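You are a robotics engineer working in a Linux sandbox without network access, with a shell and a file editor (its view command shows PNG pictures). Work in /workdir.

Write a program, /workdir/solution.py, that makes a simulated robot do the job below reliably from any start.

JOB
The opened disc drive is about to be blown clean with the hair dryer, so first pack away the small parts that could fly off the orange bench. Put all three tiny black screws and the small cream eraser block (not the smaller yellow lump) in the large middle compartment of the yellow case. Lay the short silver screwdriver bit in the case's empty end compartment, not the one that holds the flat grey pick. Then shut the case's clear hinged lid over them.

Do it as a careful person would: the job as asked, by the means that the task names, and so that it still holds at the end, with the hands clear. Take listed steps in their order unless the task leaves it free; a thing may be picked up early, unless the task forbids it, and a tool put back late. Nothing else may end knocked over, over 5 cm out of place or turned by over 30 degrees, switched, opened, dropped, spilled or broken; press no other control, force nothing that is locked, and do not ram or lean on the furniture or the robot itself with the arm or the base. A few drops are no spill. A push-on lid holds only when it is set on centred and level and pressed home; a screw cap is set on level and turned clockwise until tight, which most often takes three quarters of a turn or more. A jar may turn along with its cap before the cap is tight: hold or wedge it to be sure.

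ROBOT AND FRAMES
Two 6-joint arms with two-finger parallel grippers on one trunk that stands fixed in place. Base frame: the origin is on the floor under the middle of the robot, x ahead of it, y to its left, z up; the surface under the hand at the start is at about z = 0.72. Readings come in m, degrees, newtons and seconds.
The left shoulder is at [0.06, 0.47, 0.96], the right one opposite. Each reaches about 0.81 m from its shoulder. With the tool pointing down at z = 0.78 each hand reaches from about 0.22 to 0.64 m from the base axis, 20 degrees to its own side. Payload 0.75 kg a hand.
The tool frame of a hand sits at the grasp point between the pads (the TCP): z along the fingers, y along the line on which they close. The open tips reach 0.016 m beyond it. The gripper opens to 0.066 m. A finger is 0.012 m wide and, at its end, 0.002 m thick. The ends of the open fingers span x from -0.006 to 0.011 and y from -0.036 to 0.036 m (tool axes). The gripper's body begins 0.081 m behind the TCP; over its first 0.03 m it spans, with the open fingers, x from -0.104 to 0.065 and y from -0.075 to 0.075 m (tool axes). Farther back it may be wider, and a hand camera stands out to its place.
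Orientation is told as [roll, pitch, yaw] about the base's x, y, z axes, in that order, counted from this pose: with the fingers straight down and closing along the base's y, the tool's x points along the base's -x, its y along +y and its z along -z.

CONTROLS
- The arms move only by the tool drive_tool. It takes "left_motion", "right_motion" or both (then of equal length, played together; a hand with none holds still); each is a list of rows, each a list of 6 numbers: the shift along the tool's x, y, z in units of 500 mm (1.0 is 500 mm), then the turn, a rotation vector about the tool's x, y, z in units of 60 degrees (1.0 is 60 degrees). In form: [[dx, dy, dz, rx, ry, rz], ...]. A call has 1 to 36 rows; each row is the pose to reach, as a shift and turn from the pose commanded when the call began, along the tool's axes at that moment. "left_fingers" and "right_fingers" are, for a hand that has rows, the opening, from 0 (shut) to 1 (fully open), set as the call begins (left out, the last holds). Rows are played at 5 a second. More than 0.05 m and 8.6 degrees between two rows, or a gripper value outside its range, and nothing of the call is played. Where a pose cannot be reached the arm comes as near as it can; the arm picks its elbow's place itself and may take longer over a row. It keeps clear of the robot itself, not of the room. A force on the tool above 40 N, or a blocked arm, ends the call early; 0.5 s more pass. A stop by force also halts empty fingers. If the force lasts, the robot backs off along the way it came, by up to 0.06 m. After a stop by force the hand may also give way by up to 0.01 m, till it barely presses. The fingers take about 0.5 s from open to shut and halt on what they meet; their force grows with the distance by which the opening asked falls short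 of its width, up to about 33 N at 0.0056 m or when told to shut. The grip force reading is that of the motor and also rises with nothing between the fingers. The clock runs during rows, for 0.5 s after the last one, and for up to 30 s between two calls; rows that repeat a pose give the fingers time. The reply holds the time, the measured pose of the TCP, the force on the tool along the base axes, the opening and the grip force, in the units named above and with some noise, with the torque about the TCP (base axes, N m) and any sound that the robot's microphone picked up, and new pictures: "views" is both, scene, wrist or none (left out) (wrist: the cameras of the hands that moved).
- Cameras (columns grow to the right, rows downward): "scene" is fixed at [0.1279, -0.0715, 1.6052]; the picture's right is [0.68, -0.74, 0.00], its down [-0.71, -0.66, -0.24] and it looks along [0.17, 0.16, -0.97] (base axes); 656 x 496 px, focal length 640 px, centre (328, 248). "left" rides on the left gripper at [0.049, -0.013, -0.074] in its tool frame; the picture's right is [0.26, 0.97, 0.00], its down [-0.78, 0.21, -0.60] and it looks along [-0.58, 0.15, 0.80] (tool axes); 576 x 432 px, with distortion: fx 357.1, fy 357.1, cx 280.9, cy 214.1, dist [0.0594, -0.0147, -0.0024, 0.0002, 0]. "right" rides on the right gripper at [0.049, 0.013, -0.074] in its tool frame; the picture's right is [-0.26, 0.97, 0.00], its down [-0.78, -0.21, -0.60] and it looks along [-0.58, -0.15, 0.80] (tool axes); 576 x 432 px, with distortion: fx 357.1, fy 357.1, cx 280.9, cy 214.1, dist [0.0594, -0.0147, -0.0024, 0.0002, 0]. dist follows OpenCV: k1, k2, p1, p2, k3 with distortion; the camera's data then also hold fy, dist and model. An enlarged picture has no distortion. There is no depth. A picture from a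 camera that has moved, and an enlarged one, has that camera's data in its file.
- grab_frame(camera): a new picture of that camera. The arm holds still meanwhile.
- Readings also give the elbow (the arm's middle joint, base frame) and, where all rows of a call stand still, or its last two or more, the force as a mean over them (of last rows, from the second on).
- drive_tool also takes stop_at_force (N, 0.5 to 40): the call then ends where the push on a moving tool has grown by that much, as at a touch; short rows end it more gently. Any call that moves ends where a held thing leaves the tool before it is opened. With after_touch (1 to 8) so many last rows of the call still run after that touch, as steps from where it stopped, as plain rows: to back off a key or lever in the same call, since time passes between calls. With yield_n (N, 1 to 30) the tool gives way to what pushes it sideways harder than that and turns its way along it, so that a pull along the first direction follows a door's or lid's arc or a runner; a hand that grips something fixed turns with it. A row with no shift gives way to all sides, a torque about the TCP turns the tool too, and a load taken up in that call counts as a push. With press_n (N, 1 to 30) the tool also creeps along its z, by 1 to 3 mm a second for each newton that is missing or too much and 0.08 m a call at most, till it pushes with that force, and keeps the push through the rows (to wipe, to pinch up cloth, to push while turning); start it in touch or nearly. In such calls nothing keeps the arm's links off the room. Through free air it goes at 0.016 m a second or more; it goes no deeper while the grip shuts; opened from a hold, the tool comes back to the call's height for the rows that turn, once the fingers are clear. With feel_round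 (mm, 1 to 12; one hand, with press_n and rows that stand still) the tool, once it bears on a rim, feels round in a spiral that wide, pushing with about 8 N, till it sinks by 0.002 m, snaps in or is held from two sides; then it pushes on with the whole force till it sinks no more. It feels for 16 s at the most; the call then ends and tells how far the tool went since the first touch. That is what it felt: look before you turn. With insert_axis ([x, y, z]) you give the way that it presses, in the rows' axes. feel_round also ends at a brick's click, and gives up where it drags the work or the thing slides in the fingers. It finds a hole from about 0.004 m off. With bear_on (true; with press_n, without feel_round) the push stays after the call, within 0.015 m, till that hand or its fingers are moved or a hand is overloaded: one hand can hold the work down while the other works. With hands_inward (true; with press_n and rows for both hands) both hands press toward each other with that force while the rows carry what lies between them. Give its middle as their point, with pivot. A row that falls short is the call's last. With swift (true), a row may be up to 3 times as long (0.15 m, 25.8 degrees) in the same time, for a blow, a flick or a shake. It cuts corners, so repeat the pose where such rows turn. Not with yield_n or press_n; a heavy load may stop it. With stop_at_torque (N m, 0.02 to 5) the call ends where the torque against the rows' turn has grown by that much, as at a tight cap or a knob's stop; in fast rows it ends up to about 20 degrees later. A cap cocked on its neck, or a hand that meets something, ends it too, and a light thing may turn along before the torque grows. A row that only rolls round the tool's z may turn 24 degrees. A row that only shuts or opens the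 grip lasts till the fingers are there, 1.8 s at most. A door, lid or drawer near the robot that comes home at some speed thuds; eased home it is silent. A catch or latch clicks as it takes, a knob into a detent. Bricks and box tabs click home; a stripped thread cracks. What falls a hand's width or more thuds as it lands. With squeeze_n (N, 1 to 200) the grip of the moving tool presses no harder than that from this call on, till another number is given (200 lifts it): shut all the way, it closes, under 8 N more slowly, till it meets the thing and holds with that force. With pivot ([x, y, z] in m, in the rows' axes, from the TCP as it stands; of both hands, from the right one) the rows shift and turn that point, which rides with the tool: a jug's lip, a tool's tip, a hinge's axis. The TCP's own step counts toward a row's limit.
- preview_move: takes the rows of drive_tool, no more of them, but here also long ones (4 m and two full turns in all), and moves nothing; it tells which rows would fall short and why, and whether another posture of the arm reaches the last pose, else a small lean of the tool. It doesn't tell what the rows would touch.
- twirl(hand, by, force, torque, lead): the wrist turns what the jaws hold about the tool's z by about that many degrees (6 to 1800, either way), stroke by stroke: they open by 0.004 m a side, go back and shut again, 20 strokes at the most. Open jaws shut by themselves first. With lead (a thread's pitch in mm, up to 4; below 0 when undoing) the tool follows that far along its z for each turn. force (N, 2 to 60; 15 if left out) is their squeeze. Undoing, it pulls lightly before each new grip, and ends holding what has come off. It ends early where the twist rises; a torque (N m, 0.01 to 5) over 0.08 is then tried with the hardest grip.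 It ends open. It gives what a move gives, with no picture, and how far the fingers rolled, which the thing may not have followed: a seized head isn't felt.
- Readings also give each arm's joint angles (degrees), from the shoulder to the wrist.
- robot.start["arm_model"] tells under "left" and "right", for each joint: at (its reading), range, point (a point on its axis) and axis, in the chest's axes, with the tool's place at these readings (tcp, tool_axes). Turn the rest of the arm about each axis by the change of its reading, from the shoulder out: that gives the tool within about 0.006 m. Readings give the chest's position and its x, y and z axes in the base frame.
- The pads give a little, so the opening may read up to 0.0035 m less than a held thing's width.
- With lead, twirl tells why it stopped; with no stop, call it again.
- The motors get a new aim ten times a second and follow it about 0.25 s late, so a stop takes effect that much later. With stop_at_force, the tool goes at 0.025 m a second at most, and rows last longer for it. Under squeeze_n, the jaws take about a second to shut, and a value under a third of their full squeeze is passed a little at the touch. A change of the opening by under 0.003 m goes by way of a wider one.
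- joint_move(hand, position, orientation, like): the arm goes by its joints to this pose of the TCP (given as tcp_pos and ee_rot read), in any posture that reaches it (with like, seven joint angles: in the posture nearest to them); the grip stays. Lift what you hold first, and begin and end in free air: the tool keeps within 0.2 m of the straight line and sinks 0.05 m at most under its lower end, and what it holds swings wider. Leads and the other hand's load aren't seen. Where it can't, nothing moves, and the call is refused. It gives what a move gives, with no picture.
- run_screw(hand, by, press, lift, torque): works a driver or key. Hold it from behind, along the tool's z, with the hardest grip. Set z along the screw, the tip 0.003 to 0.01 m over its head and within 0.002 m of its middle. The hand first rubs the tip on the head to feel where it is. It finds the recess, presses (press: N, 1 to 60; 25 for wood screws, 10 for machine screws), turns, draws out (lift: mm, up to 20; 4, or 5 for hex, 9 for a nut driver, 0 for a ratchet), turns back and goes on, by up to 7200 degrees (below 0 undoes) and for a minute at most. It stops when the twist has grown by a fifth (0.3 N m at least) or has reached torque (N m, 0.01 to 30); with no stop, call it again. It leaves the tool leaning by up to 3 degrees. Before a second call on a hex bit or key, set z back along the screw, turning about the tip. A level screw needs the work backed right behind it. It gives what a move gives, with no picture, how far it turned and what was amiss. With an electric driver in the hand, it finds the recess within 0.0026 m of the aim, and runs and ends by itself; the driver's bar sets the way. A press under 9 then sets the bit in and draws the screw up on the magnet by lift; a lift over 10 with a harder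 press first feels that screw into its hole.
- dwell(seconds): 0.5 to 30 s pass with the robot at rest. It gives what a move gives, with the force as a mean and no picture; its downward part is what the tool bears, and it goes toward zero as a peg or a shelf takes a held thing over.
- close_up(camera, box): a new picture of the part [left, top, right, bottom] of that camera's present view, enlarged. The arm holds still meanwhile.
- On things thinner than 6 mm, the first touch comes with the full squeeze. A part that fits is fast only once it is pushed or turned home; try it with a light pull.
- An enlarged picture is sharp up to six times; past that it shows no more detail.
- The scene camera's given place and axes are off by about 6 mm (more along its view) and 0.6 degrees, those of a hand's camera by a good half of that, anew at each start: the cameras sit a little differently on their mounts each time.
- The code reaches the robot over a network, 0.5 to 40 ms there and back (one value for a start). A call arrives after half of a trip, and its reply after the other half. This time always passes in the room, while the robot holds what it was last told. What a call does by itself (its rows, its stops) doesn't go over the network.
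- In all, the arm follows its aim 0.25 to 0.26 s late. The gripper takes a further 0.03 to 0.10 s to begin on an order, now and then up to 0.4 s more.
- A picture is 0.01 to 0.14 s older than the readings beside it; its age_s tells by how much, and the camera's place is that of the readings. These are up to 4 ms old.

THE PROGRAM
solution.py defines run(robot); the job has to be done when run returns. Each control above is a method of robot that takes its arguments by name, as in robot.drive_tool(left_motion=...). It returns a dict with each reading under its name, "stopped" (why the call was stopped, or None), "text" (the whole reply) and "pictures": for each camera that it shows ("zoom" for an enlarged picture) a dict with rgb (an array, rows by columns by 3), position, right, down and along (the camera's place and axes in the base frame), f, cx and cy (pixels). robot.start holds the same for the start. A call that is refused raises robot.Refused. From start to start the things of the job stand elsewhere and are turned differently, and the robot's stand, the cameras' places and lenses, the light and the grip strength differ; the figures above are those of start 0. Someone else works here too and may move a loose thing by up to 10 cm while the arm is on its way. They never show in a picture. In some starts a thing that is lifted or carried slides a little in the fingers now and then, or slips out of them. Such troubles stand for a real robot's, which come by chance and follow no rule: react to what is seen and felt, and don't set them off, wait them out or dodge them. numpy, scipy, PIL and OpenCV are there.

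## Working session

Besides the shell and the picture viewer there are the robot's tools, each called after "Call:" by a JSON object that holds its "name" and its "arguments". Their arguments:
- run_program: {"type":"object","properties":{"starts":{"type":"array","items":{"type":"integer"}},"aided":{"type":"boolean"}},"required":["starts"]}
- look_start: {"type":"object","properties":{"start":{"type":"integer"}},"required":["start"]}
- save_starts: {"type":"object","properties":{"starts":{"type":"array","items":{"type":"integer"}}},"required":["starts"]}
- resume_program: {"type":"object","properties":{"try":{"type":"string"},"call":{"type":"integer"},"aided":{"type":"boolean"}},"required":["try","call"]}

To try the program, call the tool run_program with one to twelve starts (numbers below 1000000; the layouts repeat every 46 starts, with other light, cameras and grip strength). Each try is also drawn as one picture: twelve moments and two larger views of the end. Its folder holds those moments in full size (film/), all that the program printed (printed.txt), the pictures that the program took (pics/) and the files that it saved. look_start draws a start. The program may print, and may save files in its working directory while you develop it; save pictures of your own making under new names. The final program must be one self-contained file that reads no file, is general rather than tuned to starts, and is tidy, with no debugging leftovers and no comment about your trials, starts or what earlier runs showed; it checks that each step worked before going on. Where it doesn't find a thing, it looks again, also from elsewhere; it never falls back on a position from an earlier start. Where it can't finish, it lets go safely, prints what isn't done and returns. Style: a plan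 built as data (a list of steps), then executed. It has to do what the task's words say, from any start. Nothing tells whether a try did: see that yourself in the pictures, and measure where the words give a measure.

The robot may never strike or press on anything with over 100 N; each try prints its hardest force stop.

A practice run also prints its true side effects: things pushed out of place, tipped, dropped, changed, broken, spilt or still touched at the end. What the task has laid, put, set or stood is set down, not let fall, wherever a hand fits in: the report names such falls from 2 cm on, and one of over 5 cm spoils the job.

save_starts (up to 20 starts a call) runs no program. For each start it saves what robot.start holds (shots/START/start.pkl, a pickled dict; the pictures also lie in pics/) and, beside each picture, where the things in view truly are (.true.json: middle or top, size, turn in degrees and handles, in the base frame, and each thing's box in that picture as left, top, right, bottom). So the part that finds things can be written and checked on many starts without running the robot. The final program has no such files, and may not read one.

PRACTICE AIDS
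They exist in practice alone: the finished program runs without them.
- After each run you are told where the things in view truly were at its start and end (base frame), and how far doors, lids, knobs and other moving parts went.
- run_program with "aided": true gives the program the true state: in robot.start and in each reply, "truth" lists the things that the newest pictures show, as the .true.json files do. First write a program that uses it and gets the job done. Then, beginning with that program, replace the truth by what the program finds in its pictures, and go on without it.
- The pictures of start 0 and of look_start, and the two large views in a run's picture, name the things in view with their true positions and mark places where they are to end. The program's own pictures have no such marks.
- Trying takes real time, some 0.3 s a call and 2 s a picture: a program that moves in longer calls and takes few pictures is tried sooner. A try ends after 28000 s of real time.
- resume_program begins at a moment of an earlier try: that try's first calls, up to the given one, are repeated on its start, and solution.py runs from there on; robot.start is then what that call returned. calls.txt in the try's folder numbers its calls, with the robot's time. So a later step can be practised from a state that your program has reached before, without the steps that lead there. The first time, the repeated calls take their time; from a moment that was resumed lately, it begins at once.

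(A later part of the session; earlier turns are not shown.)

```bash
cd /workdir && ls -la . dev parts runs
```

```text
.:
total 64
drwxr-xr-x  9 agent agent  4096 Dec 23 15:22 .
drwxr-xr-x 22 root  root   4096 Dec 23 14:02 ..
drwxr-xr-x  2 agent agent  4096 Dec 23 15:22 dev
drwxr-xr-x  2 agent agent  4096 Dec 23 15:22 parts
drwxr-xr-x  2 agent agent  4096 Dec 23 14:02 pics
drwxr-xr-x  9 agent agent  4096 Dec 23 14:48 runs
drwxr-xr-x 54 agent agent  4096 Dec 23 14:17 shots
-rw-r--r--  1 agent agent  5003 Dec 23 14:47 solution.py
-rw-r--r--  1 agent agent 13209 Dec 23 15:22 src.py
drwxr-xr-x  3 agent agent  4096 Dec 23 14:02 start0
drwxr-xr-x  2 agent agent  4096 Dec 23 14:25 view

dev:
total 76
drwxr-xr-x 2 agent agent 4096 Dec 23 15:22 .
drwxr-xr-x 9 agent agent 4096 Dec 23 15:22 ..
-rw-r--r-- 1 agent agent 1741 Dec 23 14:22 base0.py
-rw-r--r-- 1 agent agent  135 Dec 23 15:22 build.sh
-rw-r--r-- 1 agent agent 2245 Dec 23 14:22 e1.py
-rw-r--r-- 1 agent agent 1863 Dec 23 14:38 e2.py
-rw-r--r-- 1 agent agent 1354 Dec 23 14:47 e3.py
-rw-r--r-- 1 agent agent 3675 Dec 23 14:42 fit1.py
-rw-r--r-- 1 agent agent 1545 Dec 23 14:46 fit2.py
-rw-r--r-- 1 agent agent 2013 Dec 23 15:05 fit3.py
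-rw-r--r-- 1 agent agent 2198 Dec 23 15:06 fit4.py
-rw-r--r-- 1 agent agent 2233 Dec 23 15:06 fit5.py
-rw-r--r-- 1 agent agent 3649 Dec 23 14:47 k1.py
-rw-r--r-- 1 agent agent 2110 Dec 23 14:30 kin0.py
-rw-r--r-- 1 agent agent  774 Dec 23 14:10 ls.py
-rw-r--r-- 1 agent agent  631 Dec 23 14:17 ls2.py
-rw-r--r-- 1 agent agent  808 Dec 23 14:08 mont.py
-rw-r--r-- 1 agent agent  698 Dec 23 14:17 rect.py
-rw-r--r-- 1 agent agent 1967 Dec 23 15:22 t_cal.py

parts:
total 24
drwxr-xr-x 2 agent agent 4096 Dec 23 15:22 .
drwxr-xr-x 9 agent agent 4096 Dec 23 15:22 ..
-rw-r--r-- 1 agent agent 7067 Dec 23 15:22 10_base.py
-rw-r--r-- 1 agent agent 6142 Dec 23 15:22 20_case.py

runs:
total 36
drwxr-xr-x 9 agent agent 4096 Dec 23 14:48 .
drwxr-xr-x 9 agent agent 4096 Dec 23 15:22 ..
drwxr-xr-x 4 agent agent 4096 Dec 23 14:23 004_start0
drwxr-xr-x 4 agent agent 4096 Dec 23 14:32 005_start0
drwxr-xr-x 4 agent agent 4096 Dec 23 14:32 005_start1
drwxr-xr-x 4 agent agent 4096 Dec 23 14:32 005_start2
drwxr-xr-x 4 agent agent 4096 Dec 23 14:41 006_start0
drwxr-xr-x 4 agent agent 4096 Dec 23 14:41 006_start2
drwxr-xr-x 4 agent agent 4096 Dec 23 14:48 007_start2
```

```bash
cd /workdir && cat parts/10_base.py parts/20_case.py dev/build.sh
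```

```text
"""Pack the screws, the eraser and the bit into the yellow case and shut its lid.

The scene camera maps the bench. Each arm calibrates its joints and its camera
on the rim of the case, and every grasp and release is then aimed with the hand
camera. The steps of the job are listed in PLAN at the end of the file.
"""
import itertools
from dataclasses import dataclass

import cv2
import numpy as np
from scipy import ndimage
from scipy.optimize import least_squares
from scipy.spatial.transform import Rotation

MM = 0.001
DEG = np.pi / 180
BENCH_Z = 0.72
UP = np.array([0.0, 0.0, 1.0])


class Trouble(Exception):
    """A step did not work."""


# ---------------------------------------------------------------- geometry

def pose(position=(0, 0, 0), rotation=np.eye(3)):
    position = np.asarray(position, float)
    frames = np.zeros(np.broadcast_shapes(position.shape[:-1], rotation.shape[:-2]) + (4, 4))
    frames[..., :3, :3], frames[..., :3, 3], frames[..., 3, 3] = rotation, position, 1
    return frames


def turn(axis, angle):
    """Rotation matrices about the x (0), y (1) or z (2) axis."""
    a, b = (axis + 1) % 3, (axis + 2) % 3
    matrix = np.zeros(np.shape(angle) + (3, 3))
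    matrix[..., axis, axis] = 1
    matrix[..., a, a] = matrix[..., b, b] = np.cos(angle)
    matrix[..., b, a], matrix[..., a, b] = np.sin(angle), -np.sin(angle)
    return matrix


def nudge(six):
    """The pose made of a shift and a rotation vector."""
    return pose(six[:3], cv2.Rodrigues(np.asarray(six[3:], float))[0])


def invert(frame):
    return np.linalg.inv(frame)


def carry(frame, points):
    """Points given in a frame, in the frame's parent."""
    return np.asarray(points) @ frame[:3, :3].T + frame[:3, 3]


def shifted(frame, shift):
    return pose(frame[..., :3, 3] + shift, frame[..., :3, :3])


def on_bench(xy, yaw=0.0):
    return pose([xy[0], xy[1], BENCH_Z], turn(2, yaw))


def yaw_of(frame):
    return np.arctan2(frame[1, 0], frame[0, 0])


def norm(vectors):
    return np.linalg.norm(vectors, axis=-1)


def unit(vectors):
    return vectors / norm(vectors)[..., None]


def wrap(angle, period=2 * np.pi):
    return (angle + period / 2) % period - period / 2


def plane_grid(half_x, half_y, step, z):
    """Points of a level plane; columns run along x and rows along y."""
    x, y = np.meshgrid(*(np.arange(-round(h / step), round(h / step) + 1) * step for h in (half_x, half_y)))
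    return np.stack([x, y, np.full_like(x, z)], axis=-1)


# ---------------------------------------------------------------- the hand's shape (tool frame)

FULL_GAP = 66 * MM
TIP = np.array([3, 0, 16]) * MM
TIP_CORNER = np.array([8, 0, 16.3]) * MM
# Sections of a finger in mm: z, least x, greatest x, inner and outer face beyond half the gap.
FINGER_SECTIONS = np.array([[16, -2.5, 8.5, 0, 1.5], [-20, -16, 18, 3, 19], [-35, -22, 24, 5, 25],
                            [-48, -27, 32, 6, 28], [-78, -18, 24, 7, 28]]) * MM
# Corners of the rail, the hand camera, the camera bracket and the wrist.
HAND_BLOCKS = np.array([[[-20, -75, -105], [24, 75, -79]], [[24, -26, -97], [65, 26, -73]],
                        [[-112, -25, -140], [-35, 25, -98]], [[-36, -36, -220], [36, 36, -105]]]) * MM


def finger_points(gap, side):
    heights = TIP[2] - np.array([0, 3, 6, 9, 12, 15, 18, 23, 29, 36, 43, 51, 58, 64, 72, 80, 88]) * MM
    low, high, inner, outer = (np.interp(-heights, -FINGER_SECTIONS[:, 0], FINGER_SECTIONS[:, k])
                               for k in range(1, 5))
    return np.vstack([np.c_[x, side * (gap / 2 + y), heights] for x in (low, high) for y in (inner, outer)])


def block_points(corners, spacing):
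    """Points along the edges of a box."""
    axes = [np.linspace(a, b, 2 + int((b - a) / spacing)) for a, b in zip(*corners)]
    points = np.array(list(itertools.product(*axes)))
    return points[((points == corners[0]) | (points == corners[1])).sum(axis=1) >= 2]


BODY_POINTS = np.vstack([block_points(block, 18 * MM) for block in HAND_BLOCKS])


def tip_of(frames):
    return frames[..., :3, :3] @ TIP + frames[..., :3, 3]


def pose_for_tip(tip, rotation):
    return pose(tip - rotation @ TIP, rotation)


# ---------------------------------------------------------------- pictures

def camera_of(picture):
    axes = np.array([picture["right"], picture["down"], picture["along"]]).T
    return pose(picture["position"], Rotation.from_matrix(axes).as_matrix())


class View:
    """A picture without distortion and the place of its camera."""

    def __init__(self, picture, camera):
        self.rgb = np.asarray(picture["rgb"], np.float32)
        self.focal, self.centre = picture["f"], np.array([picture["cx"], picture["cy"]])
        self.camera = camera
        self.clear = np.ones(self.rgb.shape[:2], np.uint8)

    def project(self, points):
        local = carry(invert(self.camera), points)
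        return local[..., :2] / np.maximum(local[..., 2:], MM) * self.focal + self.centre

    def rays(self, pixels):
        """Directions of pixels in the camera's own frame."""
        flat = (np.asarray(pixels, float) - self.centre) / self.focal
        return np.concatenate([flat, np.ones_like(flat[..., :1])], axis=-1)

    def ground(self, pixels, z):
        return hit_level(self.camera, self.rays(pixels), z)

    def pixel_size(self, point):
        return carry(invert(self.camera), point)[2] / self.focal

    def sample(self, points):
        """Colours at a grid of points, and which of the points are in clear view."""
        pixels = np.clip(self.project(points), -99, 9999).astype(np.float32)
        return (cv2.remap(self.rgb, pixels, None, cv2.INTER_LINEAR, borderMode=cv2.BORDER_REPLICATE),
                cv2.remap(self.clear, pixels, None, cv2.INTER_NEAREST) > 0)

    def hide_fingers(self, tool, gap):
        for side in (1, -1):
            sections = finger_points(gap, side).reshape(4, -1, 3)
            for k in range(sections.shape[1] - 1):
                pixels = self.project(carry(tool, sections[:, k:k + 2].reshape(-1, 3)))
                cv2.fillConvexPoly(self.clear, cv2.convexHull(pixels.astype(np.int32)), 0)


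def hit_level(camera, rays, z):
    """Where rays of a camera meet the level plane at height z."""
    directions = rays @ camera[:3, :3].T
    return camera[:3, 3] + directions * (z - camera[2, 3]) / np.minimum(directions[..., 2:], -1e-3)


def zoom_box(view, points, least=0):
    """The part of a whole view that holds the points, in the view's own proportions."""
    size = np.array(view.rgb.shape[1::-1])
    pixels = np.clip(view.project(points), 0, size)
    low, high = pixels.min(axis=0), pixels.max(axis=0)
    span = size * np.clip(((high - low) / size).max(), max(least, 1 / 6), 1)
    corner = np.clip((low + high - span) / 2, 0, size - span)
    return [int(v) for v in np.r_[corner, corner + span]]


def channels(rgb, blur):
    return cv2.split(cv2.GaussianBlur(rgb, (0, 0), blur))


def is_yellow(red, green, blue):
    return (green - blue > 0.52 * (red - blue)) & (red - blue > 0.5 * red) & (red > 60) & (green < 1.1 * red)


# ---------------------------------------------------------------- the case
# Its frame lies on the bench under its middle: x runs from the empty end to the
# end with the pick, and y from the hinge to the front.

RIM = 18 * MM
FLOOR = 3 * MM
CASE_CORNERS = np.array(list(itertools.product((-67, 67), (-43, 39), (0, 18)))) * MM
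# Edges of the rim in mm: the axis across the edge, its place on that axis, the
# side on which the bright rim lies, and its extent.
RIM_EDGES = [(0, -66.7, 1, -34, 35), (0, -57.1, -1, -32, 30), (0, 57.1, 1, -32, 30), (0, 66.7, -1, -34, 35),
             (1, 39.0, -1, -62, 62), (1, 32.9, 1, -54, 54), (1, -34.9, -1, -54, 54),
             (1, -38.5, 1, -63, -52), (1, -38.5, 1, 50, 62)]


def rim_pieces():
    """Short pieces of the rim's edges: middles, directions toward the bright side, half extents."""
    pieces = []
    for axis, place, side, start, end in RIM_EDGES:
        across, along = np.eye(3)[axis], np.eye(3)[1 - axis]
        cuts = np.linspace(start, end, round((end - start) / 10) + 1)
        pieces += [((across * place + along * (a + b) / 2) * MM + UP * RIM, across * side, along * (b - a) / 2 * MM)
                   for a, b in zip(cuts, cuts[1:])]
    return [np.array(column) for column in zip(*pieces)]


RIM_MIDDLES, RIM_NORMALS, RIM_SPANS = rim_pieces()


def brightness(rgb):
    return np.log(rgb[..., 1] + 12)


def search_rim(view, case, reach, turns, scales):
    """Coarse search round a guess: rays of the rim's pieces where its pattern matches best."""
    half = reach + 90 * MM
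    rgb, clear = view.sample(carry(case, plane_grid(half, half, MM, RIM)))
    level = cv2.GaussianBlur(brightness(rgb), (0, 0), 1.2)
    usable = ndimage.binary_erosion(clear, iterations=3)
    slope_y, slope_x = (slope * usable for slope in np.gradient(level))
    middle, span = round(half / MM), round(reach / MM)
    best_score, best = -np.inf, None
    for angle in turns:
        rotation = turn(2, angle)
        slopes = [np.tanh(8 * (slope_x * rotation[0, k] + slope_y * rotation[1, k])) for k in (0, 1)]
        for scale in scales:
            middles = (RIM_MIDDLES * [scale, scale, 1]) @ rotation.T
            score = np.zeros((2 * span + 1, 2 * span + 1))
            for (column, row), normal in zip(np.rint(middles[:, :2] / MM).astype(int) + middle, RIM_NORMALS):
                axis = int(normal[1] != 0)
                score += normal[axis] * slopes[axis][row - span:row + span + 1, column - span:column + span + 1]
            if score.max() > best_score:
                row, column = np.unravel_index(score.argmax(), score.shape)
                best_score, best = score.max(), middles + np.array([column - span, row - span, 0]) * MM
    return np.arange(len(best)), view.rays(view.project(carry(case, best)))


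def trace_rim(view, case, gate):
    """Fine search: the rim's pieces that show within the gate of their expected places, and their rays."""
    offsets = np.arange(-gate - 1.5 * MM, gate + 1.5 * MM, 0.1 * MM)
    points = (RIM_MIDDLES[:, None, None] + RIM_SPANS[:, None, None] * np.linspace(-1, 1, 9)[:, None, None]
              + RIM_NORMALS[:, None, None] * offsets[:, None])
    rgb, clear = view.sample(carry(case, points.reshape(-1, len(offsets), 3)))
    slopes = ndimage.gaussian_filter1d(brightness(rgb), 3, axis=1, order=1).reshape(points.shape[:3]) * 10
    slopes = np.median(slopes, axis=1)
    peaks = (slopes == ndimage.maximum_filter1d(slopes, 7, axis=1)) & (np.abs(offsets) <= gate)
    scores = np.minimum(slopes, 0.3) * peaks * np.exp(-0.7 * (offsets / gate) ** 2)
    pieces = np.flatnonzero((scores.max(axis=1) > 0.06) & clear.reshape(len(points), -1).all(axis=1))
    found = RIM_MIDDLES + RIM_NORMALS * offsets[scores.argmax(axis=1), None]
    return pieces, view.rays(view.project(carry(case, found[pieces])))


def rim_misses(camera, case, pieces, rays):
    """By how many mm the rays pass their pieces of the rim."""
    hits = hit_level(invert(case) @ camera, rays, RIM)
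    return ((hits - RIM_MIDDLES[pieces]) * RIM_NORMALS[pieces]).sum(axis=1) / MM


def robust_fit(misses, start, spread, scale):
    """Parameters that make the misses small and stay within about their spread of zero."""
    def residuals(x):
        raw = misses(x * spread) / scale
        return np.r_[raw / (1 + raw ** 2 / 2) ** 0.4, x]
    return least_squares(residuals, start / spread, method="lm", max_nfev=30 * len(start)).x * spread


def fit_case(view, guess, spread, reach, turns, scales=(1.0,)):
    """The case's pose near a guess, and the pieces of the rim that bear it out."""
    change = np.zeros(6)
    seen = search_rim(view, guess, reach, turns, scales)
    for scale, gate in ((1.0, 2.5 * MM), (0.6, 1.5 * MM), (0.35, MM), (0.3, MM)):
        change = robust_fit(lambda x: rim_misses(view.camera, guess @ nudge(x), *seen), change, spread, scale)
        seen = trace_rim(view, guess @ nudge(change), gate)
    case = guess @ nudge(change)
    return case, seen[0][np.abs(rim_misses(view.camera, case, *seen)) < 0.6]


def spot_case(view):
    """Rough pose of the case from its colour and size; it may be half a turn off."""
    grid = plane_grid(0.3, 0.45, 2 * MM, BENCH_Z + RIM) + [0.45, 0, 0]
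    rgb, clear = view.sample(grid)
    mask = (is_yellow(*channels(rgb, 0.6)) & clear).astype(np.uint8)
    mask = cv2.morphologyEx(mask, cv2.MORPH_CLOSE, np.ones((5, 5), np.uint8))
    found = []
    for outline in cv2.findContours(mask, cv2.RETR_EXTERNAL, cv2.CHAIN_APPROX_NONE)[0]:
        centre, length, width, yaw = bounding_rectangle(grid[outline[:, 0, 1], outline[:, 0, 0]])
        misfit = abs(length - 134 * MM) + abs(width - 82 * MM)
        if misfit < 35 * MM:
            found.append((misfit, on_bench(centre, yaw)))
    return min(found, key=lambda entry: entry[0])[1] if found else None


def bounding_rectangle(points):
    """Middle, length, width and direction of the smallest rectangle round points seen from above."""
    centre, sides, angle = cv2.minAreaRect((points[:, :2] / MM).astype(np.float32))
    return np.array(centre) * MM, max(sides) * MM, min(sides) * MM, (angle + 90 * (sides[0] < sides[1])) * DEG


cd /workdir; cat parts/*.py > src.py
if [ "$1" = final ]; then cp src.py solution.py; else cat src.py dev/wrap.py $1 > solution.py; fi
```

```bash
cd /workdir && cat dev/k1.py dev/t_cal.py dev/e3.py dev/mont.py
```

```text
import numpy as np, cv2, pickle, time
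from scipy.spatial.transform import Rotation as Rot
DOWN=np.diag([-1.,1,-1])
JOINTS=[0,1,3,4,5,6]
def rotm(v): return cv2.Rodrigues(np.asarray(v,float))[0]
def rotv(R): return Rot.from_matrix(R).as_rotvec()
def pose(p=(0,0,0),R=np.eye(3)):
    T=np.eye(4);T[:3,:3]=R;T[:3,3]=p;return T
def inv(T): return pose(-T[:3,:3].T@T[:3,3],T[:3,:3].T)
def twist(x): return pose(x[:3],rotm(x[3:]))
def apply(T,P): return np.asarray(P)@T[:3,:3].T+T[:3,3]
def unit(v): return np.asarray(v,float)/np.linalg.norm(v)
def Tr(r,h): return pose(r[h+'_tcp_pos'],Rot.from_euler('xyz',r[h+'_ee_rot'],degrees=True).as_matrix()@DOWN)
def qof(r,h): return np.radians(np.array(r[h+'_joint angles'])[JOINTS])
def camT(p): return pose(p['position'],Rot.from_matrix(np.array([p['right'],p['down'],p['along']]).T).as_matrix())
class Kin:
    def __init__(s,start,h):
        m=start['arm_model'][h]
        A=np.array(start['chest axes']).T; c=np.array(start['chest position'])
        s.q0=np.radians(np.array(m['at'])[JOINTS]); s.pt=np.array(m['point'])[JOINTS]@A.T+c
        s.lim=np.radians(np.array(m['range'])[JOINTS])
        ax=np.array(m['axis'])[JOINTS]@A.T; s.ax=ax/np.linalg.norm(ax,axis=1)[:,None]
        s.T0=pose(A@np.array(m['tcp'])+c,Rot.from_matrix(A@np.array(m['tool_axes']).T).as_matrix())
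    def fk(s,q,jac=False):
        R=np.eye(3);t=np.zeros(3);P=np.empty((6,3));A=np.empty((6,3))
        for i in range(6):
            P[i]=R@s.pt[i]+t;A[i]=R@s.ax[i]
            R=R@rotm(s.ax[i]*(q[i]-s.q0[i]));t=P[i]-R@s.pt[i]
        T=pose(t,R)@s.T0
        if jac: return T,np.vstack([np.cross(A,T[:3,3]-P).T,A.T]),P,A
        return T
    def ik(s,T,q):
        q=q.copy()
        for i in range(40):
            F,J,_,_=s.fk(q,True)
            e=np.r_[T[:3,3]-F[:3,3],rotv(T[:3,:3]@F[:3,:3].T)]
            if np.abs(e).max()<1e-5: return q
            d=np.linalg.solve(J.T@J+1e-6*np.eye(6),J.T@e)
            q+=d*min(1,0.4/np.abs(d).max())
        return None
    def ok(s,q,m=4): return q is not None and (q>s.lim[:,0]+np.radians(m)).all() and (q<s.lim[:,1]-np.radians(m)).all()
class Rec:
    def __init__(s,robot): s.r=robot;s.last=robot.start;s.log=[('start',{},robot.start)]
    def call(s,name,**kw):
        rep=getattr(s.r,name)(**kw); s.log.append((name,kw,rep))
        if 'left_tcp_pos' in rep: s.last=rep
        return rep
    def save(s): pickle.dump(s.log,open('log.pkl','wb'))
class Arm:
    def __init__(s,b,h):
        s.b=b;s.h=h;s.k=Kin(b.r.start,h);s.cmd=Tr(b.last,h);s.qc=s.q()
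        s.mount=inv(s.cmd)@camT(b.r.start['pictures'][h])
    def T(s): return Tr(s.b.last,s.h)
    def q(s): return s.k.ik(s.T(),qof(s.b.last,s.h))
    def play(s,Ts,f=None,**kw):
        rows=[]
        for T in Ts:
            D=inv(s.cmd)@T;rows.append([float(x) for x in np.r_[D[:3,3]/0.5,np.degrees(rotv(D[:3,:3]))/60]])
        k={s.h+'_motion':rows}
        if f is not None:k[s.h+'_fingers']=f
        r=s.b.call('drive_tool',**k,**kw);s.cmd=Ts[-1]
        ex=[l for l in r['text'].split('\n') if not l.startswith(('left_','right_','chest','clock','left joints','right joints'))]
        if ex or r['stopped']: print('   !!',r['stopped'],ex)
        return r
    def jgo(s,q,f=None,hold=0,**kw):
        n=1
        while True:
            Ts=[s.k.fk(s.qc+(q-s.qc)*i/n) for i in range(n+1)]
            if all(np.linalg.norm(a[:3,3]-b[:3,3])<0.04 and np.linalg.norm(rotv(a[:3,:3].T@b[:3,:3]))<0.14 for a,b in zip(Ts,Ts[1:])):break
            n+=1
        q0=s.q();Ts=Ts[1:]+[Ts[-1]]*hold
        while len(Ts)>36: s.play(Ts[:30],f);Ts=Ts[30:]
        r=s.play(Ts,f,**kw);s.qc=q
        pass
        return r
import sys,pickle,time; sys.path[:0]=['/workdir','/workdir/dev']
import k1
from src import *
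np.set_printoptions(precision=2,suppress=True,linewidth=200)
D=pickle.load(open('/tmp/D.pkl','rb'))
exec(open('dev/fit2.py').read().split('parts=shape(S0)')[1].split('for run in')[0].replace('apply','carry'))
for run in ('006_start0','006_start2'):
  L=pickle.load(open(f'runs/{run}/log.pkl','rb'))
  p=L[2][2]['pictures']['scene'];g=spot_case(View(p,camera_of(p)));p=L[3][2]['pictures']['zoom']
  for fl in (0,np.pi):
    c,n=fit_case(View(p,camera_of(p)),g@pose(rotation=turn(2,fl)),np.r_[[20*MM]*3,0.6*DEG,0.6*DEG,5*DEG],10*MM,np.arange(-4,5,2)*DEG);print(c[:3,3]*1000,np.degrees(k1.rotv(c[:3,:3])),len(n),len(RIM_MIDDLES))
  for h in ('left','right'):
    ds=[d for d in D if d['run']==run and d['h']==h];k=k1.Kin(ds[0]['start'],h);t=time.time()
    for d in ds:
        d['q']=k.ik(d['T'],d['q']);d['g']=grav(k,d['q']);v=View(d['p'],d['C']);v.hide_fingers(d['T'],0.066)
        c,n=fit_case(v,d['W'],np.r_[[30*MM]*3,[6*DEG]*3],45*MM,np.arange(-14,15,2)*DEG,(0.91,0.94,0.97,1,1.03,1.06,1.09));d['n']=len(n);d['seen']=trace_rim(v,c,MM)
    print(run,h,[d['n'] for d in ds],(time.time()-t)/14)
    ds=[d for d in ds if d['n']>30]
    for name,n in (('offsets',12),('offs+flex',17),('offs+flex+bl',20)):
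        def cam(x,d):
            dq=x[:6].copy()
            if n>12:dq[1:]+=x[12:17]*d['g'][1:]/[6,3,0.3,0.5,0.1]
            if n>17:dq[3:]+=x[17:20]*np.tanh(d['g'][3:]/[0.1,0.1,0.03])
            return k.fk(d['q']+dq)@invert(d['T'])@d['C']@nudge(x[6:12])
        sig=np.r_[0.04,0.01,0.01,[0.05]*3,[0.004]*3,[0.006]*3,[0.01]*8][:n]
        x=robust_fit(lambda x:np.concatenate([rim_misses(cam(x,d),d['W'],*d['seen']) for d in ds]),np.zeros(n),sig,1.0)
        print('  ',name,'dq',np.degrees(x[:6]),'mount',x[6:9]*1000,np.degrees(x[9:12]),np.degrees(x[12:]))
        print('    ',np.array([np.sqrt(np.mean(rim_misses(cam(x,d),d['W'],*d['seen'])**2)) for d in ds]))
def run(robot):
    np.set_printoptions(suppress=True,linewidth=200)
    b=Rec(robot)
    off={'left':np.radians([-0.68,-0.01,0.05,1.43,0.26,-1.11]),'right':np.radians([0.41,0.31,-0.4,-2.54,1.29,-1.49])}
    try:
        A={h:Arm(b,h) for h in ('left','right')}
        def go(h,T,**k):
            a=A[h];q=a.k.ik(T,a.qc)
            if not a.k.ok(q): print('unreach',h,T);return
            a.jgo(q-off[h],**k)
        L,R=A['left'],A['right']
        go('left',pose([0.27,0.12,0.78],DOWN)); go('right',pose([0.45,-0.17,0.78],rotm([0,0,-0.3])@DOWN))
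        for h,a in A.items():
            for f in (1,0.6,0.3,0.08,0):
                a.jgo(a.qc,f=f,hold=4)
                cx=290 if h=='left' else 272
                w=150 if f>0.5 else 60
                b.call('close_up',camera=h,box=[cx-w,int(140-w*0.75),cx+w,int(140+w*0.75)])
        go('left',pose([0.36,0.10,0.86],DOWN),f=0.35)
        go('right',pose([0.36,-0.27,0.88],rotm([0,0,np.pi/2])@DOWN),f=1)
        al=np.array([0,1.,0]);rt=unit(np.cross([0,0,1],al));C=pose([0.36,-0.25,0.94],np.array([rt,np.cross(al,rt),al]).T)
        go('right',C@inv(R.mount),hold=3)
        for yaw in (0,-45,-90,-135,-180):
            go('left',pose([0.36,0.10,0.86],rotm([0,0,np.radians(yaw)])@DOWN),hold=3)
            b.call('close_up',camera='right',box=[121,94,441,334])
    finally:
        b.save()
import sys,cv2,numpy as np
def mont(files,out,cols=3,scale=1.0,crop=None):
    ims=[]
    for f in files:
        im=cv2.imread(f) if isinstance(f,str) else f
        if crop: im=im[crop[1]:crop[3],crop[0]:crop[2]]
        im=cv2.resize(im,None,fx=scale,fy=scale,interpolation=cv2.INTER_AREA if scale<1 else cv2.INTER_CUBIC)
        if isinstance(f,str): cv2.putText(im,'/'.join(f.split('/')[-3:]),(3,12),0,0.4,(255,255,255),1)
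        ims.append(im)
    h=max(i.shape[0] for i in ims);w=max(i.shape[1] for i in ims)
    rows=(len(ims)+cols-1)//cols
    M=np.zeros((rows*h,cols*w,3),np.uint8)
    for k,i in enumerate(ims): M[k//cols*h:k//cols*h+i.shape[0],k%cols*w:k%cols*w+i.shape[1]]=i
    cv2.imwrite(out,M)
if __name__=='__main__':
    mont(sys.argv[4:],sys.argv[1],int(sys.argv[2]),float(sys.argv[3]))
```

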